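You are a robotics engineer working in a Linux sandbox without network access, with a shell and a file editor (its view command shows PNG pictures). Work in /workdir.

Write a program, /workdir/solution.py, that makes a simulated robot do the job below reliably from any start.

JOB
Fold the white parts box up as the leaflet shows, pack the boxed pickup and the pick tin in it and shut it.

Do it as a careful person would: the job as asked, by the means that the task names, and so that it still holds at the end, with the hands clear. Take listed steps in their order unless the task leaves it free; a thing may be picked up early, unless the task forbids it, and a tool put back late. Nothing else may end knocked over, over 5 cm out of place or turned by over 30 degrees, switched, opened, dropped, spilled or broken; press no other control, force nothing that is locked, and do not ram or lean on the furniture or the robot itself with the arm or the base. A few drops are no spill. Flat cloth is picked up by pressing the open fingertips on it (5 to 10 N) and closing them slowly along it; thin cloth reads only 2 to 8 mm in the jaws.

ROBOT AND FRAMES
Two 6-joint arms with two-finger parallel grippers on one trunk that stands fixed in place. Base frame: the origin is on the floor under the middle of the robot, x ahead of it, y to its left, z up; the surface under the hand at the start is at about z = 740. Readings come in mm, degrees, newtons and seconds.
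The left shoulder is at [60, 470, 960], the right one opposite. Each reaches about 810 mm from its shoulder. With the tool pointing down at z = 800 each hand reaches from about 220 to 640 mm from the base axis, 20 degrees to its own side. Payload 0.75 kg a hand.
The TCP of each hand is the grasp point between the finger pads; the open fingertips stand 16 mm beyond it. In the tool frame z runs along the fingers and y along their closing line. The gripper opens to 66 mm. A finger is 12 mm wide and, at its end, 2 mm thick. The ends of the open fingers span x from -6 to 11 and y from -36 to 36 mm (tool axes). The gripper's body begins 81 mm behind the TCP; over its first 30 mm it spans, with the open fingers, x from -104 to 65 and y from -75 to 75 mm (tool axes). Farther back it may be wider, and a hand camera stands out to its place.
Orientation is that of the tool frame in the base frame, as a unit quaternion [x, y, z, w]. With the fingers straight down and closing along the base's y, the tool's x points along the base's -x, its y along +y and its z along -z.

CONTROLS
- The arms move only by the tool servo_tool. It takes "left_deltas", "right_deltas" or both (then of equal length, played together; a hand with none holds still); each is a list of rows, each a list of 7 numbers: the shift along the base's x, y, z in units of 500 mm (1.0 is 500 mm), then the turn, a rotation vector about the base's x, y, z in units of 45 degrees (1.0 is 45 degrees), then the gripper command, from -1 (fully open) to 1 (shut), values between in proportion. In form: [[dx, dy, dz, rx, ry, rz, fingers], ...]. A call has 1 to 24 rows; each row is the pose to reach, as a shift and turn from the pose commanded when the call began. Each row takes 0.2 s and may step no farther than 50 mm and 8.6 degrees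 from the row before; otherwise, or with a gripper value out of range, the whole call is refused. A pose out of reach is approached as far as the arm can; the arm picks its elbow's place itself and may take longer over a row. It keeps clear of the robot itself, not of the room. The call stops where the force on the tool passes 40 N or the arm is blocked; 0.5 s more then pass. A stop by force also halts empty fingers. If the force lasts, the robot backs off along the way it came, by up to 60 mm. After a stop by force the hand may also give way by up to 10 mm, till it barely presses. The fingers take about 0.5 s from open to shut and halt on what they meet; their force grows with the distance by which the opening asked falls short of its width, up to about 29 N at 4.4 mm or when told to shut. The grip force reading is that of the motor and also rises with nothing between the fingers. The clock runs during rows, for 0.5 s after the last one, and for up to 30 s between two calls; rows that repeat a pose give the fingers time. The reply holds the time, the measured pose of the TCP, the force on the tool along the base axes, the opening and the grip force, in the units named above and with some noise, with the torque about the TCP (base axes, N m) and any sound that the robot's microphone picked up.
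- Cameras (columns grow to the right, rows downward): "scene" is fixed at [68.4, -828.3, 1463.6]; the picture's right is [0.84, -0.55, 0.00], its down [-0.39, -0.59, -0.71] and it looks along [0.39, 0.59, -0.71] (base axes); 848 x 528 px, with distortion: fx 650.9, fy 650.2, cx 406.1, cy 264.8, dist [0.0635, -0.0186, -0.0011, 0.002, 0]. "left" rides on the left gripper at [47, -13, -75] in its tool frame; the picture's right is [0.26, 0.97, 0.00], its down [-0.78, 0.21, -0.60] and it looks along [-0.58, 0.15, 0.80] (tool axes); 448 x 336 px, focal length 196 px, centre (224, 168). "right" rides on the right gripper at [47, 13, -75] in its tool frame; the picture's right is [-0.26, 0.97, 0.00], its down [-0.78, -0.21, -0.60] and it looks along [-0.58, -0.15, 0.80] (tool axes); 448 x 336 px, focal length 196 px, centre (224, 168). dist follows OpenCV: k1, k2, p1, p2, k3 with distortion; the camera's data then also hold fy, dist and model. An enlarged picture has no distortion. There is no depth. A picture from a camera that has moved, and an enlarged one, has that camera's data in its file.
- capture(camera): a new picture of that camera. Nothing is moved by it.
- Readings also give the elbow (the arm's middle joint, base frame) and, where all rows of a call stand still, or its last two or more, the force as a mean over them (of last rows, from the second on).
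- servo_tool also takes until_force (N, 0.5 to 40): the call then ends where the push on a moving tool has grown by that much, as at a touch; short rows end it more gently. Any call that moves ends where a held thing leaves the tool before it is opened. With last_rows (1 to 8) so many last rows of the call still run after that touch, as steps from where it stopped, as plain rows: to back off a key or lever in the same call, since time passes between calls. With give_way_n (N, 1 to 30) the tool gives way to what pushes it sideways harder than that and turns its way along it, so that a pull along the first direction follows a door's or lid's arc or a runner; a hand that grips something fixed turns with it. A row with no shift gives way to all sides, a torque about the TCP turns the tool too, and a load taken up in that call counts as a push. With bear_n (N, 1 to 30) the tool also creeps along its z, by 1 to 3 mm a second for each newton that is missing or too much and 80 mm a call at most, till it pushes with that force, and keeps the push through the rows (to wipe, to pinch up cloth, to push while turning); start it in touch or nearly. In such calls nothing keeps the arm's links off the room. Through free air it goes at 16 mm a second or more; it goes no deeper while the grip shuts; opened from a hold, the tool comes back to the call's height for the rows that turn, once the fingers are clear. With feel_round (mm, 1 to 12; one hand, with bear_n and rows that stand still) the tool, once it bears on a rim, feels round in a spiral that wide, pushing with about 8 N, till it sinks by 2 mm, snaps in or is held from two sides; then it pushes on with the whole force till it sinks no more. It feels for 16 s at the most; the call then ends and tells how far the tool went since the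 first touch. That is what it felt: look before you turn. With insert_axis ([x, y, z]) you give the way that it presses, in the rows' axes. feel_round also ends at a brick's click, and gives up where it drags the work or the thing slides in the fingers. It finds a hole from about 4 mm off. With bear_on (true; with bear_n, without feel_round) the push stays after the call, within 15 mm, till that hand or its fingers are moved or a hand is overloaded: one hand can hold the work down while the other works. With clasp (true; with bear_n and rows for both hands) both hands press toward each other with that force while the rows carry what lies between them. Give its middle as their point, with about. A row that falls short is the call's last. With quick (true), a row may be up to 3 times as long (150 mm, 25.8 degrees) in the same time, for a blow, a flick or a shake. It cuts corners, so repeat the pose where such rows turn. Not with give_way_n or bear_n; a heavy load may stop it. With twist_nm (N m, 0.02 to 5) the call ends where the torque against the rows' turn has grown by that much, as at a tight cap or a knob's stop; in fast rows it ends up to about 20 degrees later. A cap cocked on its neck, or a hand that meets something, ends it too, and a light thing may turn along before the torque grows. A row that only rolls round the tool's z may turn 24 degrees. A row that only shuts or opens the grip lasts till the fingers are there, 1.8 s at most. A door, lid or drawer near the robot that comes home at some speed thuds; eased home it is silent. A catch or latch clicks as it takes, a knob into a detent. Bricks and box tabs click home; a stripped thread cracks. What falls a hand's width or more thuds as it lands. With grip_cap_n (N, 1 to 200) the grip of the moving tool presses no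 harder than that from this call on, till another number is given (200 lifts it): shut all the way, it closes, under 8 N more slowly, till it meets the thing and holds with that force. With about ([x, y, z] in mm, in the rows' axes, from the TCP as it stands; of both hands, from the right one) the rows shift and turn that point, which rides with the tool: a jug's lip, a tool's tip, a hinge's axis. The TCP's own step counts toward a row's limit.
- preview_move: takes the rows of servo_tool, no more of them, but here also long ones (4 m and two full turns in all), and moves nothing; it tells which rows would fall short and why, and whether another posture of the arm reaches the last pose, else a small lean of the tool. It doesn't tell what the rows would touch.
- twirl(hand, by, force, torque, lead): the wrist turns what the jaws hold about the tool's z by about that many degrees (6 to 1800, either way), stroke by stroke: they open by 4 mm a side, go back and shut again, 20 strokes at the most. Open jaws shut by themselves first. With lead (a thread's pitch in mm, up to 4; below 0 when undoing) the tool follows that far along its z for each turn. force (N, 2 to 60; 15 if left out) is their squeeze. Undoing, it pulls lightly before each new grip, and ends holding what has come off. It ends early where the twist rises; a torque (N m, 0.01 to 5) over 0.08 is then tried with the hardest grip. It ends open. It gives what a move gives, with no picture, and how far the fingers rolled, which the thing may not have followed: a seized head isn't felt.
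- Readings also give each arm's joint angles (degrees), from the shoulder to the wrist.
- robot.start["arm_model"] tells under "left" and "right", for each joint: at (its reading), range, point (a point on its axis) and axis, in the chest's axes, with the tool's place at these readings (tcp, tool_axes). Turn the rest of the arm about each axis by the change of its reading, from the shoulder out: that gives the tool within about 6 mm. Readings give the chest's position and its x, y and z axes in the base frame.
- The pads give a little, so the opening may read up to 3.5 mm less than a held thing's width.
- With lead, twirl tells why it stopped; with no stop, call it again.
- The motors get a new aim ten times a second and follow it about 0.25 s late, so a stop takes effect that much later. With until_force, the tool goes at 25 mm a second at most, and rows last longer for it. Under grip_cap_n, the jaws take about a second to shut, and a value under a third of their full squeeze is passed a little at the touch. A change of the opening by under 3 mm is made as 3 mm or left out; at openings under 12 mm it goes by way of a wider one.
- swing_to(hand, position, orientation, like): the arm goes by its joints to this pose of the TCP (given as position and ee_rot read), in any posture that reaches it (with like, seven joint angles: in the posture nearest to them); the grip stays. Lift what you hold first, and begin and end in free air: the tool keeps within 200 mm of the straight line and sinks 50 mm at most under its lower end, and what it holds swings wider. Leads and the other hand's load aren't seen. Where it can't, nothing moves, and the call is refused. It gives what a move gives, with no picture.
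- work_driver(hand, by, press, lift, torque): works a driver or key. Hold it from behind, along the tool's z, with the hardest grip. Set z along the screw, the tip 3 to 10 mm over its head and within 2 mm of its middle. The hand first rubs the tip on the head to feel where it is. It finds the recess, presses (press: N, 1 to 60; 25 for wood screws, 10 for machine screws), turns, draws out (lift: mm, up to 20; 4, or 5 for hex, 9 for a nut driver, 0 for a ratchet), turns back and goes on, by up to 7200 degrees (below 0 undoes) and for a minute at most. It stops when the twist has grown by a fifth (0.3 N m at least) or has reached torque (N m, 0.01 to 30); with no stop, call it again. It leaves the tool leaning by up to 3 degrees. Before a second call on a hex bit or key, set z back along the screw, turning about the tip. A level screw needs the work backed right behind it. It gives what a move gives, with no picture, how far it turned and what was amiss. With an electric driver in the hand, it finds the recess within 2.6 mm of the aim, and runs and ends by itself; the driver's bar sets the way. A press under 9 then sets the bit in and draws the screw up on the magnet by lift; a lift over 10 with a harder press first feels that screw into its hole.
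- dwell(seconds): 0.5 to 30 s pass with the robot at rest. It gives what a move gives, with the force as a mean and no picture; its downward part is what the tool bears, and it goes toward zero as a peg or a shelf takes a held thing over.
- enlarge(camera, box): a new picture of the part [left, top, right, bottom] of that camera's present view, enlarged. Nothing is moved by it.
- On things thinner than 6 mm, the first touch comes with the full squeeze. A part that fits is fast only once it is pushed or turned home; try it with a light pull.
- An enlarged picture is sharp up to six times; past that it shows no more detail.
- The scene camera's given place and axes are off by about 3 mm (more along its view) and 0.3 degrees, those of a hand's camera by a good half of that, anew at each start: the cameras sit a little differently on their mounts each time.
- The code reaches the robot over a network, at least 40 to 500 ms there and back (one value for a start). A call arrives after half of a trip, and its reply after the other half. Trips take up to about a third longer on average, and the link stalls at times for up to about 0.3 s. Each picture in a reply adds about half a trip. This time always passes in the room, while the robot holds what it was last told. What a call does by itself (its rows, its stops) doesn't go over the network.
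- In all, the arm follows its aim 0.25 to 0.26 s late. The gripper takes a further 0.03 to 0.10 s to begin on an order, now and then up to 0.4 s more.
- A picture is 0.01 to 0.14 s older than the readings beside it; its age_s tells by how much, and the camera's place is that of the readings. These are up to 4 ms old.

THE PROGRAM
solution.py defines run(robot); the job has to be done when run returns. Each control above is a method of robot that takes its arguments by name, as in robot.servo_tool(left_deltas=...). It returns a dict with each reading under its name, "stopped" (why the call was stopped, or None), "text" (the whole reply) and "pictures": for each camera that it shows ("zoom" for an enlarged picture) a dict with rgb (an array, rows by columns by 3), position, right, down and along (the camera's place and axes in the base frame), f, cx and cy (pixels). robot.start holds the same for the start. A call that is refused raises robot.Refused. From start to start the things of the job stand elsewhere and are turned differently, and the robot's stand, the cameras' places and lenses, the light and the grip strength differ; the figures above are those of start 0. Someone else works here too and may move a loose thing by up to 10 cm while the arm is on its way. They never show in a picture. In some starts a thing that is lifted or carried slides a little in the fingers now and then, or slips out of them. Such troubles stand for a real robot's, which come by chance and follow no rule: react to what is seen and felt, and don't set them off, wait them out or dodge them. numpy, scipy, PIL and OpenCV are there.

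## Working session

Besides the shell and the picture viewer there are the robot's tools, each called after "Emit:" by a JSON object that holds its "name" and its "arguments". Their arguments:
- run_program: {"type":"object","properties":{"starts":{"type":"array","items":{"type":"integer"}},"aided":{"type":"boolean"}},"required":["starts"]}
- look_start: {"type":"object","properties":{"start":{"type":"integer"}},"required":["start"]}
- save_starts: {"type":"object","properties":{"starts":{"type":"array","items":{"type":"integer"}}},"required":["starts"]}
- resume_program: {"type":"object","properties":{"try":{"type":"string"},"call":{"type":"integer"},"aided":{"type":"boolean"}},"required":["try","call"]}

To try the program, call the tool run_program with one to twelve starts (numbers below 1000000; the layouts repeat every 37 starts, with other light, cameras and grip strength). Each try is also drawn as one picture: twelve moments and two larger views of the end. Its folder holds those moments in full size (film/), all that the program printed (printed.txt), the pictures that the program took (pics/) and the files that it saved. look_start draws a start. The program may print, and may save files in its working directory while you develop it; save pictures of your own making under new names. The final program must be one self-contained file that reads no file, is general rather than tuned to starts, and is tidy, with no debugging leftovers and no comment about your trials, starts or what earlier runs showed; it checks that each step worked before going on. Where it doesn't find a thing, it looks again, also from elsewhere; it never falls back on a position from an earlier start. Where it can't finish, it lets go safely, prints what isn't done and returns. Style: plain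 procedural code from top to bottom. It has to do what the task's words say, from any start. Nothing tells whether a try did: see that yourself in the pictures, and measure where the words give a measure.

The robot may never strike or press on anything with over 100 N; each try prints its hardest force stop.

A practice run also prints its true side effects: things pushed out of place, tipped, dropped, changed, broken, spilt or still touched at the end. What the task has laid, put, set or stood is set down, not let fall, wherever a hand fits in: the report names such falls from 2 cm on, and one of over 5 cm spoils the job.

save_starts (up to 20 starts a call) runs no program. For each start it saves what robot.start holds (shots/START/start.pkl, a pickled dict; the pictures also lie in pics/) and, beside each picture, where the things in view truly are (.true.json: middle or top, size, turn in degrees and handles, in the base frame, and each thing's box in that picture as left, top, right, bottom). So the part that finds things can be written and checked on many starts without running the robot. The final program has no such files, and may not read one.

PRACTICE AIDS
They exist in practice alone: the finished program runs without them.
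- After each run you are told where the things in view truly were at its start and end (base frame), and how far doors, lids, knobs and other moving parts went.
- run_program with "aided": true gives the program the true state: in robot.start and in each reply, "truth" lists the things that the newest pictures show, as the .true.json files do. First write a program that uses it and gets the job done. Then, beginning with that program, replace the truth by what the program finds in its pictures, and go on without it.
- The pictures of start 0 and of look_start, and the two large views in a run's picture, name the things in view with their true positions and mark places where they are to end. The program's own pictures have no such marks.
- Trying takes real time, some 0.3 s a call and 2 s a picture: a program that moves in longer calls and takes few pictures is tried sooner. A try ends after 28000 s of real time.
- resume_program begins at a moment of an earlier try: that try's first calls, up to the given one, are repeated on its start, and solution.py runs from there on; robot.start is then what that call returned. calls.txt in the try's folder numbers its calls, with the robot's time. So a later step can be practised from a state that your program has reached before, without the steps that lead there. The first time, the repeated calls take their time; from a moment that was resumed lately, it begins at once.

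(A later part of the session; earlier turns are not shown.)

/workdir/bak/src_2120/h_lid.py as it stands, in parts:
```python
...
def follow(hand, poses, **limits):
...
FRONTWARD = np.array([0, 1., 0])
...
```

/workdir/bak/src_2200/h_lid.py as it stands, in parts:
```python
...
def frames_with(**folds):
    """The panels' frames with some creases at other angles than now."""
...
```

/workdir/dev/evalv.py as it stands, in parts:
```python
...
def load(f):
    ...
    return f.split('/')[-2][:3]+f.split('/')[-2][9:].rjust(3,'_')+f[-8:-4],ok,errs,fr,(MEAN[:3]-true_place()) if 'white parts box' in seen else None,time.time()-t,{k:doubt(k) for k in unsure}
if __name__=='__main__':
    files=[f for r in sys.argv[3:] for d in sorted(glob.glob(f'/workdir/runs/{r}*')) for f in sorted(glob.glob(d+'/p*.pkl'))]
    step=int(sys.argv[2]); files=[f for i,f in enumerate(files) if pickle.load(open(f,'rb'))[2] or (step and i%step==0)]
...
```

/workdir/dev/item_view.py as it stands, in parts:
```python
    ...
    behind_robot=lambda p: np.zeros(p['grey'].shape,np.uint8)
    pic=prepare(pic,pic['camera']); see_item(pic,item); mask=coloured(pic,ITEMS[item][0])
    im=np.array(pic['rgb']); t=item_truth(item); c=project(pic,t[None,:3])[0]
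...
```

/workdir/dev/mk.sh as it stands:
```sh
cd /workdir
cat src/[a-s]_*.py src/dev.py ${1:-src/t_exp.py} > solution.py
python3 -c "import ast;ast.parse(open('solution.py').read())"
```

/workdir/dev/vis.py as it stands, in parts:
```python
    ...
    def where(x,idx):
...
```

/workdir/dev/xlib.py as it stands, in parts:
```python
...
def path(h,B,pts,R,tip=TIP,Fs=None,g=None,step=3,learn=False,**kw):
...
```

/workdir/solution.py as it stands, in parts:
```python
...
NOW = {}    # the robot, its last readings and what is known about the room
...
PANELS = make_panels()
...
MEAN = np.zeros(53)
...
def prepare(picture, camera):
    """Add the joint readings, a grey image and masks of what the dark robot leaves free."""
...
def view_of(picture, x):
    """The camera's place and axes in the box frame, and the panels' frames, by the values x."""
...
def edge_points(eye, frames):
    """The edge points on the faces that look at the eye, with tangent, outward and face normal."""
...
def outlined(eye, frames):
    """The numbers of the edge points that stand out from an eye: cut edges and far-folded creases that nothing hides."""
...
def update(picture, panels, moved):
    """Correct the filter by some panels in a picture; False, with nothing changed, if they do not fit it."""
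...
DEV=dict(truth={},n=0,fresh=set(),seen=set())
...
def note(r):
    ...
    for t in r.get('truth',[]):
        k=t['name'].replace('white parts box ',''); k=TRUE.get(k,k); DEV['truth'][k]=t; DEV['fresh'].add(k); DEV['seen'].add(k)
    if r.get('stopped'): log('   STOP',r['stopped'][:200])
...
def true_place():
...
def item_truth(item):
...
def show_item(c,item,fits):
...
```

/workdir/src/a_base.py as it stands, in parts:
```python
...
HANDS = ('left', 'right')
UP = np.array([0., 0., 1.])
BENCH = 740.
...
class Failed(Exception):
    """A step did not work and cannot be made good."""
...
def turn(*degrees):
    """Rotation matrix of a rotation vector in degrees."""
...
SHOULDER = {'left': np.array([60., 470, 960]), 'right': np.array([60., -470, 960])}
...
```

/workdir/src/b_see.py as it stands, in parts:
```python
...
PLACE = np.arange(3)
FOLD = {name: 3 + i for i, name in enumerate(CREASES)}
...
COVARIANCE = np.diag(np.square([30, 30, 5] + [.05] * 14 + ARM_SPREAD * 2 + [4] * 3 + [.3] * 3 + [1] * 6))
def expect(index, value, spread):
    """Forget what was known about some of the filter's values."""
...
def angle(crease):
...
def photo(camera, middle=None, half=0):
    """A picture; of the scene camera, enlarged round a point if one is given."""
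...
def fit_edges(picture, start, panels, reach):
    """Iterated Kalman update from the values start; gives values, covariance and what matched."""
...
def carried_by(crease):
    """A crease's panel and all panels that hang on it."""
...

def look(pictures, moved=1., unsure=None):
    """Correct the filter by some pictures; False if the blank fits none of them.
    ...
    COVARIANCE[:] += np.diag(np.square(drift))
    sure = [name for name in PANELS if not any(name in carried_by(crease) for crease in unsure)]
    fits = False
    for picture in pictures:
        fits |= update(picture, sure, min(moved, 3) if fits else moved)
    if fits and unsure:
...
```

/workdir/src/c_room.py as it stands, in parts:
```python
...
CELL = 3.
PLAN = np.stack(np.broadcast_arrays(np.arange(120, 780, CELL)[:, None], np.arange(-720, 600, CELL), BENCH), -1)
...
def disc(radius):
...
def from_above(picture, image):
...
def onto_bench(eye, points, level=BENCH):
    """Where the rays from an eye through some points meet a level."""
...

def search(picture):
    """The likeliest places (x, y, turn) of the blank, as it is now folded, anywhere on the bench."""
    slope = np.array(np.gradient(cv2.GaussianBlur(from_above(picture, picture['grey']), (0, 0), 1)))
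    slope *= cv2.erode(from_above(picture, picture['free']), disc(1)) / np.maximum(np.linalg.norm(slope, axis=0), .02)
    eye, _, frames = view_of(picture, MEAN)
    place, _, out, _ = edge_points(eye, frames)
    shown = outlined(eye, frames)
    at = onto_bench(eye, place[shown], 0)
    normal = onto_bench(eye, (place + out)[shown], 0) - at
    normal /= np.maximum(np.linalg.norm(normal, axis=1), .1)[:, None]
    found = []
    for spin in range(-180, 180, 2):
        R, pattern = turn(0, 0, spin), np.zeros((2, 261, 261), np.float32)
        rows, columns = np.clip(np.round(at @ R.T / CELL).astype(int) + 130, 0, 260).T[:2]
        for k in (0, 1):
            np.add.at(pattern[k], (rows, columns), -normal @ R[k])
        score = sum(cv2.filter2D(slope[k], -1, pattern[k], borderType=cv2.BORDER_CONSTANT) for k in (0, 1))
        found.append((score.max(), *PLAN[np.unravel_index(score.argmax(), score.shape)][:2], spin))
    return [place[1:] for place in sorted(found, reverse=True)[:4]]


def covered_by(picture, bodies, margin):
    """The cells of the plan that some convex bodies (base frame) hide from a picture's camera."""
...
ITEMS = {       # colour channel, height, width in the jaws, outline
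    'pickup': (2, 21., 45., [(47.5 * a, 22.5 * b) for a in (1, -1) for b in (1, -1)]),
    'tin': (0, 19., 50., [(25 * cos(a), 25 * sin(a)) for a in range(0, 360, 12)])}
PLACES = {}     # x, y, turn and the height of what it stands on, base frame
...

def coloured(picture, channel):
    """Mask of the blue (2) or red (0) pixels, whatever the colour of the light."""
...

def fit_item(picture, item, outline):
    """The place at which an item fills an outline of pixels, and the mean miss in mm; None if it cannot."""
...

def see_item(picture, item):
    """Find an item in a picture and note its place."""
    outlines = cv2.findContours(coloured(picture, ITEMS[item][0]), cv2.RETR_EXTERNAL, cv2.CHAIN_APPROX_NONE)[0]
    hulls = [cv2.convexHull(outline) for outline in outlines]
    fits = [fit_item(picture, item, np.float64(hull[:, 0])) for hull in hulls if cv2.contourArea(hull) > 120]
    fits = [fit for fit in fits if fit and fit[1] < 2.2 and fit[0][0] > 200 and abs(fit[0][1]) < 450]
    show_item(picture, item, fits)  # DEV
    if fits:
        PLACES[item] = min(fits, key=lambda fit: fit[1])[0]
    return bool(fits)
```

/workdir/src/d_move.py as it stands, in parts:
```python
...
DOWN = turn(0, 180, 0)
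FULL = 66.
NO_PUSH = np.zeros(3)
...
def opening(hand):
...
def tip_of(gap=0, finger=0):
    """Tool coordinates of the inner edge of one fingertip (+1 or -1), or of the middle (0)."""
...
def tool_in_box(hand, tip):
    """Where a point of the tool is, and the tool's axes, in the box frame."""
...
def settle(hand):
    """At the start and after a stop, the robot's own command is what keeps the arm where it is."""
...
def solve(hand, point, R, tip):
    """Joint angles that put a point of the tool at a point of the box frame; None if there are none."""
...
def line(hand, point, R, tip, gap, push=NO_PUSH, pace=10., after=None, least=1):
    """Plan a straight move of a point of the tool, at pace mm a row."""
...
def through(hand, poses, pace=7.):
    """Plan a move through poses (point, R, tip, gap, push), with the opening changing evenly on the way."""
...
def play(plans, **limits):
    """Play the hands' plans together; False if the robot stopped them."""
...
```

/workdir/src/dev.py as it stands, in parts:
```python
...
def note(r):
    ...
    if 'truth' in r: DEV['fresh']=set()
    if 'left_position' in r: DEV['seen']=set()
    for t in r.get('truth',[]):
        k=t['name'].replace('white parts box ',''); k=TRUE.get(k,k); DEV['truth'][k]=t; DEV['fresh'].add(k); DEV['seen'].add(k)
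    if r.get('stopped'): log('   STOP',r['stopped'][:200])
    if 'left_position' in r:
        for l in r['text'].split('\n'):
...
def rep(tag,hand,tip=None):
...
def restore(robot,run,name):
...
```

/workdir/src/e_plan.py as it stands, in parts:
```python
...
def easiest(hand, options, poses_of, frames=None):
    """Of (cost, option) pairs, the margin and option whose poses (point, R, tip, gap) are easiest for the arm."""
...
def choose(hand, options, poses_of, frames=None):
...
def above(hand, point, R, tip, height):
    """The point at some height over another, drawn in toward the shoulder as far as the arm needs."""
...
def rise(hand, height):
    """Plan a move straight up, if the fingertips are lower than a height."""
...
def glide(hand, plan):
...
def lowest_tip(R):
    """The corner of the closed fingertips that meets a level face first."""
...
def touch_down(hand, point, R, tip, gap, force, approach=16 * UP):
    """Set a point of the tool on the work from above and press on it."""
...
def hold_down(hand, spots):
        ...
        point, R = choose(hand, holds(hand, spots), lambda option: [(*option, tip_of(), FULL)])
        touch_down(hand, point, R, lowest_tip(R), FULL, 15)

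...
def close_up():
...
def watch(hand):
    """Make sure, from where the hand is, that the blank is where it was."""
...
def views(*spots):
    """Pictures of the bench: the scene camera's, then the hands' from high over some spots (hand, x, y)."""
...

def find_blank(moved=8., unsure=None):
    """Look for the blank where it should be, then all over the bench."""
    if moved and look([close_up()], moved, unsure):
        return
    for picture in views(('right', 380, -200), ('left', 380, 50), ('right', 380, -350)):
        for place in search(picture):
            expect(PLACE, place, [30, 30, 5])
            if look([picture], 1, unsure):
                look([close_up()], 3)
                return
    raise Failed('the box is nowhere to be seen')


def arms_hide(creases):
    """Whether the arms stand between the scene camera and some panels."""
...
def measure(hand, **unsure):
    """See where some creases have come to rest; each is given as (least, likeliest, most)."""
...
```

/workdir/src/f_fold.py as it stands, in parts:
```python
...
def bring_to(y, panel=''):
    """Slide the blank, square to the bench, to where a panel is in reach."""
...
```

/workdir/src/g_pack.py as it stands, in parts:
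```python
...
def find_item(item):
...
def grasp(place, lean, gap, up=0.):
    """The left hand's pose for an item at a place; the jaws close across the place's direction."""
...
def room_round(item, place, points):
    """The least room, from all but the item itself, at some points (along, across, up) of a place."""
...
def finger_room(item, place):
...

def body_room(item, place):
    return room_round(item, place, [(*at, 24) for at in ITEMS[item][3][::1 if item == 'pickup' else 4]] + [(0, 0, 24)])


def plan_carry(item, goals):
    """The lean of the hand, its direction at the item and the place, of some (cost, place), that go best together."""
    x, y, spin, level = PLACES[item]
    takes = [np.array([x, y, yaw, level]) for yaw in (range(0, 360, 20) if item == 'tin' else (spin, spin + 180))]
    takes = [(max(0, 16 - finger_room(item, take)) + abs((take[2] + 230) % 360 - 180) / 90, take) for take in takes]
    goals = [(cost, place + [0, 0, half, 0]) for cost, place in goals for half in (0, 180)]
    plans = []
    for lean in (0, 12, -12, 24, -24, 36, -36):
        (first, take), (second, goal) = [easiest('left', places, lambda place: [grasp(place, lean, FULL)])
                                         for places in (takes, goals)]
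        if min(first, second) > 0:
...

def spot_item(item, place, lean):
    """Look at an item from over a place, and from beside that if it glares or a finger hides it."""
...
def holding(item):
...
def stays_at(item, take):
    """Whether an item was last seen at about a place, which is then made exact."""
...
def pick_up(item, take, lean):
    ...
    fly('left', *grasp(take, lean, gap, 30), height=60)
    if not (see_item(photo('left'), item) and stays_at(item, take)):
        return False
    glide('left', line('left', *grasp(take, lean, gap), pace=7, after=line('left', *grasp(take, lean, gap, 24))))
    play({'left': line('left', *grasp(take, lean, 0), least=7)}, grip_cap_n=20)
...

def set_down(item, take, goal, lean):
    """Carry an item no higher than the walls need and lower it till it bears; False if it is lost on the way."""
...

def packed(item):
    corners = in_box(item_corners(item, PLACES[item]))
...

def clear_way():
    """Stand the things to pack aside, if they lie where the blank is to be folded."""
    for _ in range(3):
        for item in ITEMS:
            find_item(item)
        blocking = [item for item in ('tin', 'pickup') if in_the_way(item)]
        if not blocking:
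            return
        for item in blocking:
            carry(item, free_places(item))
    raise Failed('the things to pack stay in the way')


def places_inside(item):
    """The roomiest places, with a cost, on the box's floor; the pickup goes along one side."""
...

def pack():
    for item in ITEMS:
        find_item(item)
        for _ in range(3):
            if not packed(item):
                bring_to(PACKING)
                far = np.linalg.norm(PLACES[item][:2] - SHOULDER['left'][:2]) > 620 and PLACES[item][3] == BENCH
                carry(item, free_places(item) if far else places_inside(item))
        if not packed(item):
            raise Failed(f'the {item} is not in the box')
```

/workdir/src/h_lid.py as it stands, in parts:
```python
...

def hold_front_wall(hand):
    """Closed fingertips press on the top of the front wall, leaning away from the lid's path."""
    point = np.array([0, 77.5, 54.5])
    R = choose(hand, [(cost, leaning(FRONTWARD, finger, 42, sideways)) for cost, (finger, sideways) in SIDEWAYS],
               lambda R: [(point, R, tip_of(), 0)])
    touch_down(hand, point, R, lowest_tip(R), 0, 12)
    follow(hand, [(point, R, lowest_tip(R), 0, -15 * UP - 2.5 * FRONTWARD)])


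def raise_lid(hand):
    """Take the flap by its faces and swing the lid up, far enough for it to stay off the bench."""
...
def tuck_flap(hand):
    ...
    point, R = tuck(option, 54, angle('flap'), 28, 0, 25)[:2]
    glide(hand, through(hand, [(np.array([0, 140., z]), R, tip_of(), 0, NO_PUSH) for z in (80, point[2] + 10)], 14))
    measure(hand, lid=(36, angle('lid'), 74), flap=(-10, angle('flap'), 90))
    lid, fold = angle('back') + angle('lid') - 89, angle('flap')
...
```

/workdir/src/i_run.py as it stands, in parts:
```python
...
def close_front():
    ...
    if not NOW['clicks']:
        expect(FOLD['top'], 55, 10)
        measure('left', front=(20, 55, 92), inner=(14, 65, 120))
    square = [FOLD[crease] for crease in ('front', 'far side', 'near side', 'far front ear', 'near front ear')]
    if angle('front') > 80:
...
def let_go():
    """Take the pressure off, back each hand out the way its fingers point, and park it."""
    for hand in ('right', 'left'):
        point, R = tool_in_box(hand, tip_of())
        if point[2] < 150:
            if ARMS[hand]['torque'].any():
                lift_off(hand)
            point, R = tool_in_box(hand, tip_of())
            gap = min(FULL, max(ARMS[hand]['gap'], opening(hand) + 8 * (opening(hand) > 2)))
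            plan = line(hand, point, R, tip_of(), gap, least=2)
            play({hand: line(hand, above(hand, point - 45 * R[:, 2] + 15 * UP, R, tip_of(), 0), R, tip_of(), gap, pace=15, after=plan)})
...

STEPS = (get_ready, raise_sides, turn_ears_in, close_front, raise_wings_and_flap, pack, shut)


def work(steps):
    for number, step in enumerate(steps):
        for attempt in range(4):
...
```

```bash
cd /workdir; python3 - <<'E'
p='src/c_room.py'; s=open(p).read()
a=s.index('def coloured'); b=s.index('def fit_item')
s=s[:a]+'''def coloured(picture, channel, least):
    """Mask of the pixels that are blue (2) or red (0) by at least some share, whatever the colour of the light."""
    rgb = cv2.GaussianBlur(np.float32(picture['rgb']), (0, 0), .7 if least > .1 else 1.2)
    light = np.median(rgb[picture['grey'] > .45], axis=0)
    rgb *= 128 / light
    own, green, other = rgb[..., channel], rgb[..., 1], rgb[..., 2 - channel]
    mask = (own - np.maximum(green, other) > 5 + least * own) & (green - other < (1.2 if channel else .45) * (own - green))
    return cv2.morphologyEx(np.uint8(mask), cv2.MORPH_CLOSE, disc(2))


def hulls_in(mask):
    """Convex outlines of a mask's larger patches, singly and in groups, since glare may split a thing."""
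    patches = [patch for patch in cv2.findContours(mask, cv2.RETR_EXTERNAL, cv2.CHAIN_APPROX_NONE)[0] if cv2.contourArea(patch) > 25]
    patches = sorted(patches, key=cv2.contourArea, reverse=True)
    groups = [[patch] for patch in patches] + [group for count in (2, 3) for group in itertools.combinations(patches[:5], count)]
    hulls = [(cv2.convexHull(np.vstack(group)), sum(map(cv2.contourArea, group))) for group in groups]
    return [np.float64(hull[:, 0]) for hull, area in hulls if 120 < cv2.contourArea(hull) < 6 * area]


'''+s[b:]
a=s.index('def see_item'); b=len(s)
s=s[:a]+'''def see_item(picture, item):
    """Find an item in a picture, by ever paler colours till it fits well, and note its place."""
    fits = []
    for least in (.14, .08, .04, .01):
        if not any(miss < .8 for _, miss in fits):
            found = [fit_item(picture, item, hull) for hull in hulls_in(coloured(picture, ITEMS[item][0], least))]
            fits += [fit for fit in found if fit and fit[1] < 2.2 and fit[0][0] > 200 and abs(fit[0][1]) < 450]
    fits.sort(key=lambda fit: fit[1])
    show_item(picture, item, fits[:2])  # DEV
    if fits:
        PLACES[item] = fits[0][0]
    return bool(fits)

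'''
open(p,'w').write(s)
E
cat > dev/evali.py <<'E'
# usage: evali.py solution_file runs...   -> item looks replayed offline
import sys,os,glob,time
from multiprocessing import Pool
exec(open(sys.argv[1]).read())
cv2.setNumThreads(1)
def log(*a): pass
def behind_robot(p): return np.zeros(p['grey'].shape,np.uint8)
def one(f):
    pic,m,item,mount,T=pickle.load(open(f,'rb')); MEAN[:]=m; NOW['mount']=mount; DEV.update(truth=T,offline=True); PLACES.clear()
    got=[]; globals()['show_item']=lambda c,i,fits: got.extend(fits)
    pic=prepare(pic,pic['camera']); t0=time.time(); ok=see_item(pic,item); t=item_truth(item)
    name=f.split('/')[-2][:3]+'_'+f.split('/')[-2][9:]+':'+str(sorted(glob.glob(os.path.dirname(f)+'/i*.pkl')).index(f))
    off=MEAN[:2]-true_place()[:2] if 'white parts box' in T else 0
    if not ok or t is None: return name,item,pic['camera'],ok,None,None,time.time()-t0
    p=PLACES[item]; return name,item,pic['camera'],ok,np.r_[p[:2]-t[:2],((p[2]-t[3]+90)%180-90)*(item=='pickup')],got[0][1],time.time()-t0
if __name__=='__main__':
    files=[f for r in sys.argv[2:] for d in sorted(glob.glob(f'/workdir/runs/{r}*')) for f in sorted(glob.glob(d+'/i*.pkl'))]
    with Pool(2) as P: res=P.map(one,files,4)
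    print(len(res),'looks; unseen:',' '.join(f'{r[0]}{r[1][0]}{r[2][0]}' for r in res if not r[3]))
    print('FAR',' '.join(f'{r[0]}{r[1][0]}{r[2][0]}{r[4]}m{r[5]:.1f}' for r in res if r[4] is not None and (np.abs(r[4])>[9,9,4]).any()))
    m=np.array([r[5] for r in res if r[5] is not None]); print('miss pct',np.percentile(m,[50,90,97,100]),'time',np.mean([r[6] for r in res]),max(r[6] for r in res))
E
sh dev/mk.sh; time python3 dev/evali.py solution.py 04 05 | cut -c1-2500
```

```text
398 looks; unseen: 052_14:11pl 052_14:15pl 052_2:15pl
FAR 048_0:10ps[ 1.6 15.   1.2]m0.7 048_0:11ts[2.3 9.6 0. ]m0.5 048_0:12ps[0.  9.6 0.9]m0.8 048_0:14pl[-9.4 -0.7  0.3]m0.8 048_6:1ts[10. -8. -0.]m0.4 050_17:0ps[ 4.6 18.2 -1.5]m0.8 050_17:1ts[ 6.  18.1 -0. ]m0.5 050_6:1ts[10. -8. -0.]m0.4 050_9:0ps[12.7  7.8  1.2]m0.6 050_9:1ts[11.4  9.1 -0. ]m0.4 050_9:2ps[13.   7.   1.1]m0.7 050_9:3ts[11.8  8.7 -0. ]m0.4 050_9:4ps[13.   7.1  1.2]m0.7 050_9:5ts[11.8  8.7 -0. ]m0.4 050_9:8ps[13.3  7.9  1.6]m0.6 050_9:9ts[13.1  9.4 -0. ]m0.7 052_0:12ps[ 0.7 13.   1.8]m0.6 052_0:13ts[2.6 9.1 0. ]m0.5 052_2:0ps[ 1.7 13.7  0.2]m0.6 052_2:1ts[ 0.3 11.4  0. ]m0.4 052_2:20ts[10.1  9.7 -0. ]m2.1 052_6:1ts[10.  -7.9 -0. ]m0.4 052_9:0ps[12.7  7.8  1.2]m0.6 052_9:1ts[11.4  9.1 -0. ]m0.4 052_9:2ps[13.1  7.   1.1]m0.7 052_9:3ts[11.9  8.7 -0. ]m0.4 052_9:4ps[13.2  7.   1.2]m0.7 052_9:5ts[11.9  8.7 -0. ]m0.4 052_9:9ps[13.2  7.   1.2]m0.7 052_9:10ts[13.3  9.7 -0. ]m0.6 052_9:16ps[9.1 7.3 1.7]m0.7 052_9:21ps[9.  7.3 1.7]m0.7 052_9:46ps[9.  7.3 1.7]m0.7 052_9:51ps[9.1 7.6 1.8]m0.6 052_9:52ps[9.  7.3 1.7]m0.7 052_9:62ps[9.1 7.3 1.8]m0.7 052_9:67ps[9.  7.3 1.6]m0.7 052_9:72ps[9.  7.3 1.7]m0.7 052_9:77ps[9.1 7.3 1.7]m0.7 052_9:82ps[9.  7.4 1.8]m0.7 052_9:87ps[9.1 7.3 1.8]m0.7 052_9:92ps[9.1 7.4 1.7]m0.7 052_9:93ps[9.  7.3 1.7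]m0.7 052_9:108ps[9.  7.3 1.6]m0.7 052_9:113ps[9.1 7.4 1.7]m0.7 052_9:117ps[9.1 7.3 1.6]m0.7 052_9:119ps[9.1 7.4 1.7]m0.7 052_9:125ps[9.5 8.2 1.8]m0.7 052_9:130ps[9.1 7.3 1.8]m0.7 052_9:135ps[9.1 7.4 1.7]m0.7
miss pct [0.4 0.7 0.8 2.1] time 0.13846803310528472 1.19222092628479
real	0m39.844s
user	1m15.942s
sys	0m1.246s
```

```bash
cd /workdir; sed -i 's/mask=coloured(pic,ITEMS\[item\]\[0\])/mask=coloured(pic,ITEMS[item][0],float(os.environ.get("L",.04)))/' dev/item_view.py; python3 dev/item_view.py 052_start14 11,15,12 /tmp/a.png; python3 dev/item_view.py 052_start9 17,18,19 /tmp/b.png; python3 - <<'E'
from PIL import Image
import numpy as np
Image.fromarray(np.vstack([np.array(Image.open(f)) for f in ('/tmp/a.png','/tmp/b.png')])).save('/tmp/m0.png')
E
```

```text
  see pickup l [] || [356. 240. 750.  -1.   0.]
  see pickup l [] || [356. 240. 750.  -1.   0.]
  see pickup l [(array([361.4, 234.5, 180. ]), 0.4), (array([367.7, 235.3, 177.9]), 1.8)] || [356. 240. 750.  -1.   0.]
  see pickup l [(array([614.1, 140.5,  -7.3]), 0.4)] || [608. 135. 750.  -8.   0.]
  see pickup l [(array([614.4, 140.5, 172.4]), 0.4), (array([615.7, 139.2,  -4.8]), 1.7)] || [608. 135. 750.  -8.   0.]
  see pickup l [(array([615. , 140.4, 172.1]), 0.5), (array([616.3, 140.7,  -8.2]), 1.3)] || [608. 135. 750.  -8.   0.]
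```

View /tmp/m0.png

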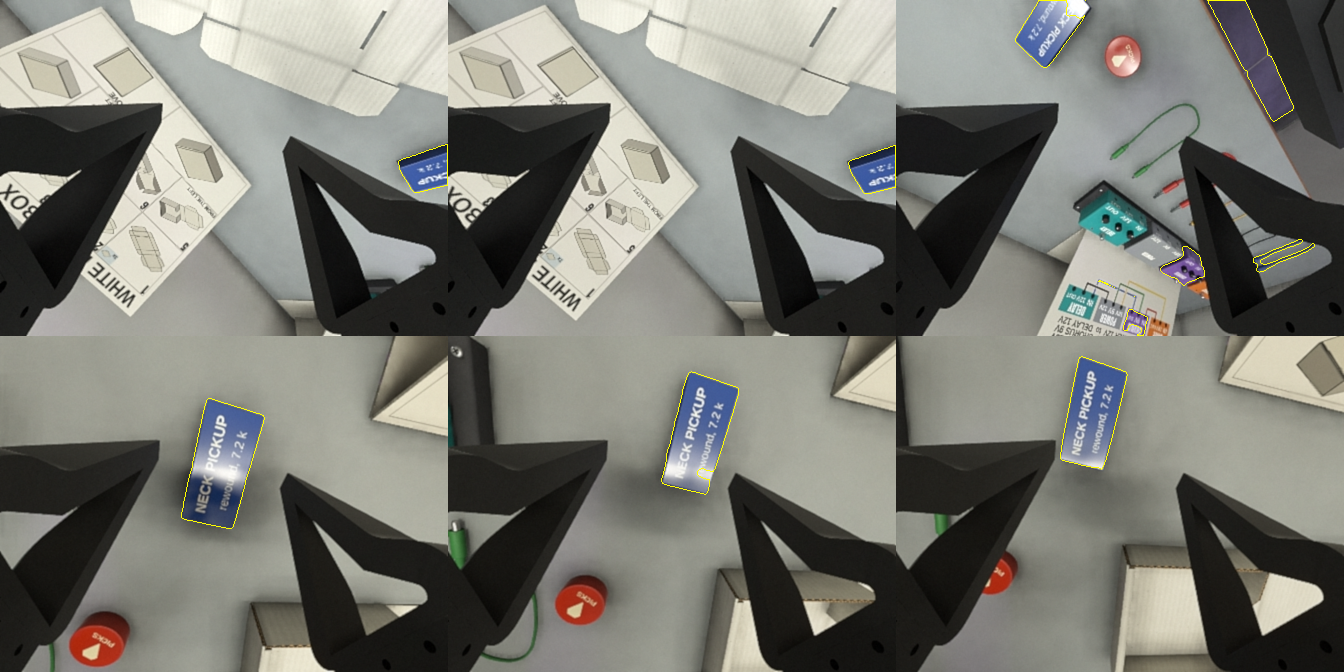

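```bash
cd /workdir; python3 - <<'E'
p='src/g_pack.py'; s=open(p).read()
s=s.replace('''def body_room(item, place):
    return room_round(item, place, [(*at, 24) for at in ITEMS[item][3][::1 if item == 'pickup' else 4]] + [(0, 0, 24)])
''','''def body_room(item, place):
    outline = np.array(ITEMS[item][3])
    points = outline[::3] if item == 'tin' else outline[0] * list(itertools.product(np.linspace(-1, 1, 7), (-1, 0, 1)))
    return room_round(item, place, [(*at, 24) for at in points] + [(0, 0, 24)])


def carry_height():
    """How high an item is lifted: no higher than the walls need."""
    return 76. if angle('far side') > 5 else 34.
''')
s=s.replace('''easiest('left', places, lambda place: [grasp(place, lean, FULL)])
                                         for places in (takes, goals)]''','''
            easiest('left', places, lambda place: [grasp(place, lean, FULL, up) for up in (0, carry_height())[:1 + (place[3] > BENCH)]])
            for places in (takes, goals)]''')
s=s.replace('''    if not (see_item(photo('left'), item) and stays_at(item, take)):
        return False
''','''    if see_item(photo('left'), item) and not stays_at(item, take):
        return False
''')
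a=s.index('def set_down'); b=s.index('def packed')
s=s[:a]+'''def move_over(goal, lean):
    """Lift what the hand holds and carry it, level, to over a place."""
    point, R, tip, _ = grasp(goal, lean, 0, carry_height())
    plan = line('left', above('left', tool_in_box('left', tip)[0], tool_in_box('left', tip)[1], tip, point[2]),
                tool_in_box('left', tip)[1], tip, 0, pace=15)
    start, axes = tool_in_box('left', tip)
    change = solve('left', above('left', point, R, tip, 0), R, tip) - plan[-1][0]
    spin = np.degrees(np.arctan2(axes[:, 1] @ np.cross(R[:, 1], UP), axes[:, 1] @ R[:, 1]))
    spin += 360 * round((change[0] - change[5] - spin) / 360)
    for left in np.linspace(1, 0, 9)[1:]:
        via, turned = point + left * (start - point) * [1, 1, 0], turn(0, 0, -left * spin) @ R
        plan = line('left', above('left', via, turned, tip, 0), turned, tip, 0, pace=22, after=plan)
    glide('left', plan)


def set_down(item, goal, lean):
    """Lower an item at a place till it bears; False if it is lost on the way."""
    point, R, tip, _ = grasp(goal, lean, 0)
    move_over(goal, lean)
    if goal[3] > BENCH:
        watch('left')
    glide('left', line('left', point + 14 * UP, R, tip, 0, pace=12))
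    plan = line('left', point - UP, R, tip, 0, pace=4)
    done = holding(item) and play({'left': line('left', point - UP, R, tip, 0, -2 * UP, after=plan)})
    rep('set', 'left', tip)  # DEV
    if holding(item) and tool_in_box('left', tip)[0][2] > point[2] + 7:
        raise Failed('it comes down on something')
    return done


def carry(item, places):
    """Take an item from above and set it down at one of some places; False if it moves or slips away."""
    lean, take, goal = plan_carry(item, places(item))
    try:
        done = pick_up(item, take, lean) and set_down(item, goal, lean)
    except Failed as trouble:
        print(f'carrying the {item}: {trouble}')
        log('  carry:', trouble)  # DEV
        done = False
    if holding(item) and not done:
        set_down(item, take, lean)
    point, R = tool_in_box('left', tip_of())
    play({'left': line('left', point, R, tip_of(), max(opening('left'), ITEMS[item][2] + 9), least=4)})
    play({'left': rise('left', 90)})
    if done:
        spot_item(item, goal, lean)
    else:
        find_item(item)
        find_blank()
    return done


'''+s[b:]
a=s.index('def clear_way'); b=s.index('def places_inside')
s=s[:a]+'''def clear_way():
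    """Stand the things to pack aside, if they lie where the blank is to be folded."""
    for item in ITEMS:
        find_item(item)
    for _ in range(12):
        blocking = [item for item in ('tin', 'pickup') if in_the_way(item)]
        if not blocking:
            return
        carry(blocking[0], free_places)
    raise Failed('the things to pack stay in the way')


'''+s[b:]
a=s.index('def pack()'); 
s=s[:a]+'''def pack():
    """Set both things in the box. One that is far off is first brought nearer; one that fell in is set down anew."""
    for item in ITEMS:
        find_item(item)
        laid = packed(item)
        for attempt in range(10):
            if packed(item) and (laid or attempt > 4):
                break
            find_blank()
            bring_to(PACKING)
            far = np.linalg.norm(PLACES[item][:2] - SHOULDER['left'][:2]) > 620 and PLACES[item][3] == BENCH
            laid = carry(item, free_places if far else places_inside)
        if not packed(item):
            raise Failed(f'the {item} is not in the box')

'''
open(p,'w').write(s)

p='src/h_lid.py'; s=open(p).read()
a=s.index('def hold_front_wall'); b=s.index('def raise_lid')
s=s[:a]+'''def hold_front_wall(hand):
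    """Both tips of the open fingers press on the top of the front wall, leaning away from the lid's path."""
    point = np.array([0, 77.5, 54.5])
    options = [(abs(lean - 48) / 2, turn(-lean, 0, 0) @ turn(0, 0, yaw) @ DOWN) for lean in (42, 48, 54) for yaw in (90, -90)]
    R = choose(hand, options, lambda R: [(point, R, tip_of(), FULL)], frames_with(back=90, lid=56))
    touch_down(hand, point, R, lowest_tip(R), FULL, 11)
    follow(hand, [(point, R, lowest_tip(R), FULL, -14 * UP - 2.5 * FRONTWARD)])


'''+s[b:]
s=s.replace('''    glide(hand, through(hand, [(np.array([0, 140., z]), R, tip_of(), 0, NO_PUSH) for z in (80, point[2] + 10)], 14))
''','''    way = [(115, 78, tool_in_box(hand, tip_of())[1]), (150, 95, R), (140, point[2] + 10, R)]
    glide(hand, through(hand, [(np.array([0., v, z]), axes, tip_of(), 0, NO_PUSH) for v, z, axes in way], 14))
''')
open(p,'w').write(s)

p='src/i_run.py'; s=open(p).read()
s=s.replace('''        expect(FOLD['top'], 55, 10)
        measure('left', front=(20, 55, 92), inner=(14, 65, 120))
''','''        expect(FOLD['top'], 55, 4)
        measure('left', front=(20, 55, 92), inner=(24, 50, 66))
''')
open(p,'w').write(s)
E
grep -n "easiest('left'" -B3 -A3 src/g_pack.py
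```

```text
47-    plans = []
48-    for lean in (0, 12, -12, 24, -24, 36, -36):
49-        (first, take), (second, goal) = [
50:            easiest('left', places, lambda place: [grasp(place, lean, FULL, up) for up in (0, carry_height())[:1 + (place[3] > BENCH)]])
51-            for places in (takes, goals)]
52-        if min(first, second) > 0:
53-            plans.append((min(first, second, 14) - abs(lean) / 4 + min(finger_room(item, take), 12), lean, take, goal))
```

```bash
cd /workdir; python3 - <<'E'
p='src/g_pack.py'; s=open(p).read()
a=s.index('def plan_carry'); b=s.index('def spot_item')
s=s[:a]+'''def ways_to_take(item):
    x, y, spin, level = PLACES[item]
    return [np.array([x, y, yaw, level]) for yaw in (range(0, 360, 20) if item == 'tin' else (spin, spin + 180))]


def plan_carry(item, goals):
    """The lean of the hand, its direction at the item and the place, of some (cost, place), that go best together."""
    takes = [(max(0, 16 - finger_room(item, take)) + abs((take[2] + 230) % 360 - 180) / 90, take) for take in ways_to_take(item)]
    goals = [(cost, place + [0, 0, half, 0]) for cost, place in goals for half in (0, 180)]
    plans = []
    for lean in (0, 12, -12, 24, -24, 36, -36):
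        def poses(place):
            return [grasp(place, lean, FULL, up) for up in ((0, carry_height()) if place[3] > BENCH else (0,))]

        (first, take), (second, goal) = easiest('left', takes, poses), easiest('left', goals, poses)
        if min(first, second) > 0:
            plans.append((min(first, second, 14) - abs(lean) / 4 + min(finger_room(item, take), 12), lean, take, goal))
    if not plans:
        raise Failed(f'the {item} is out of reach')
    log(f'  carry {item}', max(plans, key=lambda plan: plan[0]))  # DEV
    return max(plans, key=lambda plan: plan[0])[1:]


'''+s[b:]
s=s.replace('''    plan = line('left', above('left', tool_in_box('left', tip)[0], tool_in_box('left', tip)[1], tip, point[2]),
                tool_in_box('left', tip)[1], tip, 0, pace=15)
    start, axes = tool_in_box('left', tip)
''','''    start, axes = tool_in_box('left', tip)
    plan = line('left', above('left', start, axes, tip, point[2]), axes, tip, 0, pace=15)
''')
a=s.index('def pack()'); 
s=s[:a]+'''def pack():
    """Set both things in the box. One that is far off is first brought nearer; one that fell in is set down anew."""
    for item in ITEMS:
        find_item(item)
        for _ in range(8):
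            if not packed(item):
                find_blank()
                bring_to(PACKING)
                far = np.linalg.norm(PLACES[item][:2] - SHOULDER['left'][:2]) > 620 and PLACES[item][3] == BENCH
                laid = carry(item, free_places if far else places_inside)
                if not laid and packed(item) and max(finger_room(item, take) for take in ways_to_take(item)) > 2:
                    carry(item, places_inside)
        if not packed(item):
            raise Failed(f'the {item} is not in the box')

'''
open(p,'w').write(s)

p='src/c_room.py'; s=open(p).read()
a=s.index('    found = []\n    for spin'); b=s.index('def covered_by')
s=s[:a]+'''    spins, scores = np.arange(-180, 180, 2), []
    for spin in spins:
        R, pattern = turn(0, 0, spin), np.zeros((2, 261, 261), np.float32)
        rows, columns = np.clip(np.round(at @ R.T / CELL).astype(int) + 130, 0, 260).T[:2]
        for k in (0, 1):
            np.add.at(pattern[k], (rows, columns), -normal @ R[k])
        scores.append(sum(cv2.filter2D(slope[k], -1, pattern[k], borderType=cv2.BORDER_CONSTANT) for k in (0, 1)))
    best, spins, found = np.max(scores, axis=0), spins[np.argmax(scores, axis=0)], []
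    for _ in range(12):
        cell = np.unravel_index(best.argmax(), best.shape)
        found.append(np.r_[PLAN[cell][:2], spins[cell]])
        best[np.linalg.norm(PLAN - PLAN[cell], axis=2) < 14] = 0
    return found


def locate(picture, panels):
    """Of the likely places of the blank in a picture, take the one that fits best; False if none fits well."""
    before, spread, fits = MEAN.copy(), COVARIANCE.copy(), []
    for place in search(picture):
        expect(PLACE, place, [30, 30, 5])
        x, _, shown, good = fit_edges(picture, MEAN, panels, 12)
        fits.append((good.sum() / (len(shown) + 20), x[PLACE]))
    share, place = max(fits, key=lambda fit: fit[0])
    log('  locate', picture['camera'], [(round(float(a), 2), b) for a, b in sorted(fits, key=lambda fit: -fit[0])[:3]])  # DEV
    MEAN[:], COVARIANCE[:] = before, spread
    if share > .55:
        expect(PLACE, place, [30, 30, 5])
    return share > .55


'''+s[b:]
open(p,'w').write(s)

p='src/e_plan.py'; s=open(p).read()
a=s.index('def find_blank'); b=s.index('def arms_hide')
s=s[:a]+'''def find_blank(moved=8., unsure=None):
    """Look for the blank where it should be, then all over the bench."""
    if moved and look([close_up()], moved, unsure):
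        return
    for picture in views(('right', 380, -200), ('left', 380, 50), ('right', 380, -350)):
        if locate(picture, sure_panels(unsure or {})) and look([picture], 1, unsure):
            look([close_up()], 3)
            return
    raise Failed('the box is nowhere to be seen')


'''+s[b:]
open(p,'w').write(s)
p='src/b_see.py'; s=open(p).read()
s=s.replace('''def look(pictures''','''def sure_panels(unsure):
    return [name for name in PANELS if not any(name in carried_by(crease) for crease in unsure)]


def look(pictures''')
s=s.replace('''    sure = [name for name in PANELS if not any(name in carried_by(crease) for crease in unsure)]
    fits = False''','''    fits = False''').replace("fits |= update(picture, sure, min","fits |= update(picture, sure_panels(unsure), min")
open(p,'w').write(s)
E
cat > dev/evall.py <<'E'
# usage: evall.py solution_file step runs... -> re-finding the blank from a wrong prior, in the full scene pictures of the item looks
import sys,os,glob,time
from multiprocessing import Pool
exec(open(sys.argv[1]).read())
cv2.setNumThreads(1)
L=[]
def log(*a): L.append(a)
def one(f):
    D=pickle.load(open(f,'rb'))
    if len(D)==5: pic,m,item,mount,T=D; globals()['behind_robot']=lambda p: np.zeros(p['grey'].shape,np.uint8); c=pickle.load(open(max(g for g in glob.glob(os.path.dirname(f)+'/p*.pkl') if g[-7:]<f[-7:]),'rb'))[4]
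    else:
        pics,moved,unsure,m,c,mount,T,seen,js=D; pic=pics[0]
        g=globals(); g['behind_robot']=BR; g['joints']=lambda h: js[h][:6]; g['opening']=lambda h: js[h][6]
    MEAN[:]=m; COVARIANCE[:]=c; NOW['mount']=mount; DEV.update(truth=T,offline=True)
    r=np.random.default_rng(int(f[-7:-4])); MEAN[:3]+=r.uniform(-1,1,3)*[70,70,15]
    pic=prepare(pic,pic['camera']); t=time.time(); ok=locate(pic,list(PANELS)); t=time.time()-t
    fits=L[-1][2]; return f.split('/')[-2][9:]+':'+f[-8:-4],ok,fits[0][1]-m[:3],fits[0][0],max([a for a,b in fits if np.abs(b-fits[0][1]).max()>8]+[0]),int(m[FOLD['far side']]),int(m[FOLD['front']]),int(m[FOLD['lid']]),t
BR=behind_robot
def use(f):
    D=pickle.load(open(f,'rb'))
    if len(D)==5: return D[0]['camera']=='scene' and D[2]=='tin'
    return len(D[0])==1 and D[0][0]['camera']=='scene' and not D[2] and D[1]>5
if __name__=='__main__':
    files=[f for r in sys.argv[3:] for d in sorted(glob.glob(f'/workdir/runs/{r}*')) for f in sorted(glob.glob(d+'/[ip]*.pkl')) if use(f)][::int(sys.argv[2])]
    with Pool(2) as P: res=P.map(one,files,2)
    good=[r for r in res if r[1] and np.abs(r[2]).max()<14]
    print(len(res),len(good),'share',np.percentile([r[3] for r in good],[0,10,50])*100,'second',max(r[4] for r in good),'time',np.mean([r[-1] for r in res]))
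    for r in res:
        if not (r[1] and np.abs(r[2]).max()<14): print(*r[:-1])
E
sh dev/mk.sh; time python3 dev/evall.py solution.py 1 052_start10 052_start8 052_start12 052_start2 052_start0| cut -c1-200
```

```text
80 63 share [59.  72.4 94. ] second 0.44 time 8.474153327941895
10:i127 False [-54.9  -0.5  -1.1] 0.39 0.29 88 88 0
10:i130 False [-54.9  -0.5  -1.1] 0.4 0.29 88 88 0
10:p104 False [-14.1   3.2  -1.2] 0.38 0.21 89 88 0
10:p114 False [-16.3  -0.7   1.3] 0.37 0.28 88 89 0
10:p123 False [ -6.1 -41.   90.1] 0.19 0.16 88 88 0
10:p135 False [-59.3  12.5  -1.1] 0.26 0.22 88 88 0
8:p144 True [ 5.3 15.  -0.2] 0.84 0.21 89 88 0
12:p058 False [-8.7  2.2  2.1] 0.31 0.21 91 0 0
12:p102 False [ -50.  -208.3 -182.8] 0.21 0.2 90 56 0
2:i137 False [-108.3  -40.1    0.2] 0.34 0.32 88 88 -1
2:i140 False [-108.   -40.1    0. ] 0.32 0.3 88 88 -1
2:p030 True [16.9 -2.8 -1.8] 0.96 0 0 0 0
2:p131 False [   6.8 -204.6 -178.8] 0.18 0.16 88 88 -1
2:p142 False [ 353.7 -273.3 -173.1] 0.24 0.24 88 88 -1
2:p143 False [ 353.1 -268.3 -173.1] 0.26 0.23 88 88 -1
2:p153 False [   0.9 -232.2  175.9] 0.29 0.27 88 88 -1
0:p032 True [  9.4 -19.3   2.7] 0.95 0 0 0 0
real	5m46.675s
user	11m3.053s
sys	0m9.172s
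```

```bash
cd /workdir; python3 - <<'E'
p='src/c_room.py'; s=open(p).read()
a=s.index('def search'); b=s.index('    best, spins, found')
s=s[:a]+'''def search(picture):
    """Likely places (x, y, turn) of the blank, as it is now folded, anywhere on the bench. Directions are complex
    numbers here; squared, they match edges whichever side is the brighter."""
    slope = np.tensordot([1, 1j], np.gradient(cv2.GaussianBlur(from_above(picture, picture['grey']), (0, 0), 1)), 1)
    slope *= cv2.erode(from_above(picture, picture['free']), disc(1)) / np.maximum(np.abs(slope), .02)
    eye, _, frames = view_of(picture, MEAN)
    place, along, out, face = [column[outlined(eye, frames)] for column in edge_points(eye, frames)]
    at, ahead, outside = [onto_bench(eye, place + step, 0) @ [1, 1j, 0] for step in (0, along, out)]
    normal = np.exp(1j * np.angle(1j * (ahead - at)))
    normal *= np.where(((outside - at) / normal).real > 0, -1, 1)
    spins, scores = np.arange(-180, 180, 2), []
    for spin in np.exp(1j * np.radians(spins)):
        index = tuple(np.clip(np.round(part(at * spin) / CELL).astype(int) + 130, 0, 260) for part in (np.real, np.imag))
        scores.append(0)
        for power, weight in ((1, face[:, 2] > .8), (2, 1)):
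            pattern = np.zeros((261, 261), complex)
            np.add.at(pattern, index, weight * (normal * spin) ** power)
            scores[-1] += sum(cv2.filter2D(np.float32(part(slope ** power)), -1, np.float32(part(pattern)),
                                           borderType=cv2.BORDER_CONSTANT) for part in (np.real, np.imag))
'''+s[b:]
open(p,'w').write(s)
E
sh dev/mk.sh; time python3 dev/evall.py solution.py 2 052_start10 052_start8 052_start12 052_start2 052_start0 052_start6| cut -c1-200
```

```text
48 42 share [68.  81.1 93. ] second 0.55 time 10.796440919240316
2:i137 True [-23.  -40.5   2.1] 0.84 0 88 88 -1
2:p030 True [16.9 -2.8 -1.8] 0.96 0 0 0 0
2:p143 True [-23.  -40.9   2.1] 0.78 0.44 88 88 -1
0:p032 True [  9.4 -19.3   2.7] 0.95 0 0 0 0
6:p128 True [ 5.1 15.9 -0.2] 0.83 0.42 89 89 0
6:p158 False [-26.9 260.6  -0.5] 0.22 0.21 89 88 55
real	4m25.618s
user	8m32.212s
sys	0m6.417s
```

```bash
cd /workdir; python3 - <<'E'
p='src/i_run.py'; s=open(p).read()
s=s.replace('''    for hand in ('right', 'left'):
        point, R = tool_in_box(hand, tip_of())
        if point[2] < 150:
''','''    for hand in ('right', 'left'):
        point, R = tool_in_box(hand, tip_of())
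        if hand == 'left' and any(holding(item) for item in ITEMS):
            play({hand: line(hand, np.r_[point[:2], 6], R, tip_of(), 0, pace=5)}, until_force=8)
            settle(hand)
            point = tool_in_box(hand, tip_of())[0]
        if point[2] < 150:
''')
s=s.replace('''STEPS = (get_ready, raise_sides, turn_ears_in, close_front, raise_wings_and_flap, pack, shut)
''','''STEPS = (get_ready, raise_sides, turn_ears_in, close_front, raise_wings_and_flap, pack, shut)
SPRUNG = {      # creases that may stand anywhere in these ranges when a step is broken off
    close_front: {'front': (-2, 92), 'inner': (-10, 110)},
    shut: {'back': (-2, 92), 'lid': (-8, 96), 'flap': (20, 95)}}
''')
s=s.replace('''                    find_blank()
                step()''','''                    find_blank(8, SPRUNG.get(step))
                step()''')
open(p,'w').write(s)
p='src/e_plan.py'; s=open(p).read()
s=s.replace("touch_down(hand, point, R, lowest_tip(R), FULL, 15)","touch_down(hand, point, R, lowest_tip(R), FULL, 14)")
open(p,'w').write(s)
p='src/dev.py'; s=open(p).read()
s=s.replace('''    if 'left_position' in r:
        for l in''','''    if 'left_position' in r:
        for h in HANDS:
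            f=np.array(r[h+'_wrist_force'])
            if np.linalg.norm(f)>33: log(f'   force {h} #{DEV["calls"]}',f)
        for l in''')
open(p,'w').write(s)
E
cat > src/t_exp.py <<'E'
def run(robot):
    restore(robot,'052_','broken'); DEV.update(most=1,fails=0)
    find_blank(8, SPRUNG[close_front])
    work(STEPS[3:4])
E
sh dev/mk.sh
```

```text
(no output)
```

Emit:
{"name": "resume_program", "arguments": {"try": "runs/052_start0", "call": 523, "aided": true}}

```text
start 0: the program ran to its end; ended at 1375 s after 84 calls; force stops 0; side effects: po box is still touched; picture: runs/054_start0/film.png
truly, at the start (base frame, mm): white parts box middle [440.0, -264.0, 741.0], turned 179.0 degrees; boxed pickup middle [420.0, 114.0, 750.0], turned 105.0 degrees; white parts box inside top [440.0, -266.0, 743.0], turned 179.0 degrees; pick tin middle [436.0, -1.0, 749.0], turned -179.0 degrees; white parts box back wall middle [438.0, -372.0, 741.0], turned to -0.0 degrees (shut 90.0, open 0.0); white parts box inner wall middle [442.0, -100.0, 741.0], turned to -0.0 degrees (shut 90.0, open 0.0); white parts box lid middle [437.0, -474.0, 741.0], turned to 0.0 degrees (shut 90.0, open 0.0); white parts box wall top middle [442.0, -128.0, 741.0], turned to -0.0 degrees (shut 90.0, open 0.0); white parts box right front ear middle [329.0, -155.0, 741.0], turned to -0.0 degrees (shut 90.0, open 0.0); white parts box right back ear middle [326.0, -370.0, 741.0], turned to 0.0 degrees (shut 90.0, open 0.0); white parts box right lid wing middle [335.0, -475.0, 741.0], turned to 0.0 degrees (shut 90.0, open 0.0); white parts box left back ear middle [550.0, -373.0, 741.0], turned to 0.0 degrees (shut 90.0, open 0.0); white parts box left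 lid wing middle [539.0, -478.0, 741.0], turned to 0.0 degrees (shut 90.0, open 0.0); white parts box front wall middle [441.0, -157.0, 741.0], turned to -0.0 degrees (shut 90.0, open 0.0); white parts box lid flap middle [436.0, -571.0, 741.0], turned to 0.0 degrees (shut 90.0, open 0.0); white parts box right side middle [328.0, -263.0, 741.0], turned to 0.0 degrees (shut 90.0, open 0.0)
truly, at the end (base frame, mm): white parts box middle [395.0, -36.0, 741.0], turned -179.0 degrees; boxed pickup middle [316.0, 227.0, 753.0], turned -179.0 degrees; white parts box inside top [395.0, -37.0, 743.0], turned -179.0 degrees; pick tin middle [514.0, 210.0, 749.0], turned 171.0 degrees; white parts box back wall middle [396.0, -143.0, 742.0], turned to 0.2 degrees (shut 90.0, open 0.0); white parts box left back ear middle [462.0, -111.0, 774.0], turned to 94.2 degrees (shut 90.0, open 0.0); white parts box right back ear middle [329.0, -120.0, 774.0], turned to 79.1 degrees (shut 90.0, open 0.0); white parts box left side middle [488.0, -35.0, 766.0], turned to 73.9 degrees (shut 90.0, open 0.0); white parts box right side middle [301.0, -37.0, 766.0], turned to 74.3 degrees (shut 90.0, open 0.0); white parts box left front ear middle [459.0, 41.0, 774.0], turned to 94.2 degrees (shut 90.0, open 0.0); white parts box right front ear middle [329.0, 40.0, 774.0], turned to 93.3 degrees (shut 90.0, open 0.0); white parts box lid middle [397.0, -245.0, 742.0], turned to -0.3 degrees (shut 90.0, open 0.0); white parts box front wall middle [393.0, 71.0, 748.0], turned to 14.8 degrees (shut 90.0, open 0.0); white parts box inner wall middle [393.0, 82.0, 781.0], turned to 51.7 degrees (shut 90.0, open 0.0); white parts box wall top middle [393.0, 96.0, 758.0], turned to 60.4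 degrees (shut 90.0, open 0.0); white parts box left lid wing middle [499.0, -247.0, 742.0], turned to 0.1 degrees (shut 90.0, open 0.0)
truly, parts that move: white parts box back wall turns from 90 (shut) to 0 (open) degrees: -0 at the start, -0.2 to 0.3 on the way, 0.2 at the end; white parts box inner wall turns from 90 (shut) to 0 (open) degrees: -0 at the start, -0 to 96 on the way, 51.7 at the end; white parts box lid turns from 90 (shut) to 0 (open) degrees: 0 at the start, -0.3 to 0.1 on the way, -0.3 at the end; white parts box wall top turns from 90 (shut) to 0 (open) degrees: -0 at the start, -0.3 to 103.5 on the way, 60.4 at the end; white parts box right front ear turns from 90 (shut) to 0 (open) degrees: -0 at the start, -66.6 to 172 on the way, 93.3 at the end; white parts box right back ear turns from 90 (shut) to 0 (open) degrees: 0 at the start, -66.8 to 172 on the way, 79.1 at the end; white parts box right lid wing turns from 90 (shut) to 0 (open) degrees: 0 at the start, 0 to 0.3 on the way, 0.2 at the end; white parts box left back ear turns from 90 (shut) to 0 (open) degrees: 0 at the start, -42.3 to 172 on the way, 94.2 at the end
close_front: the tabs do not click home
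close_front: the tabs do not click home
```

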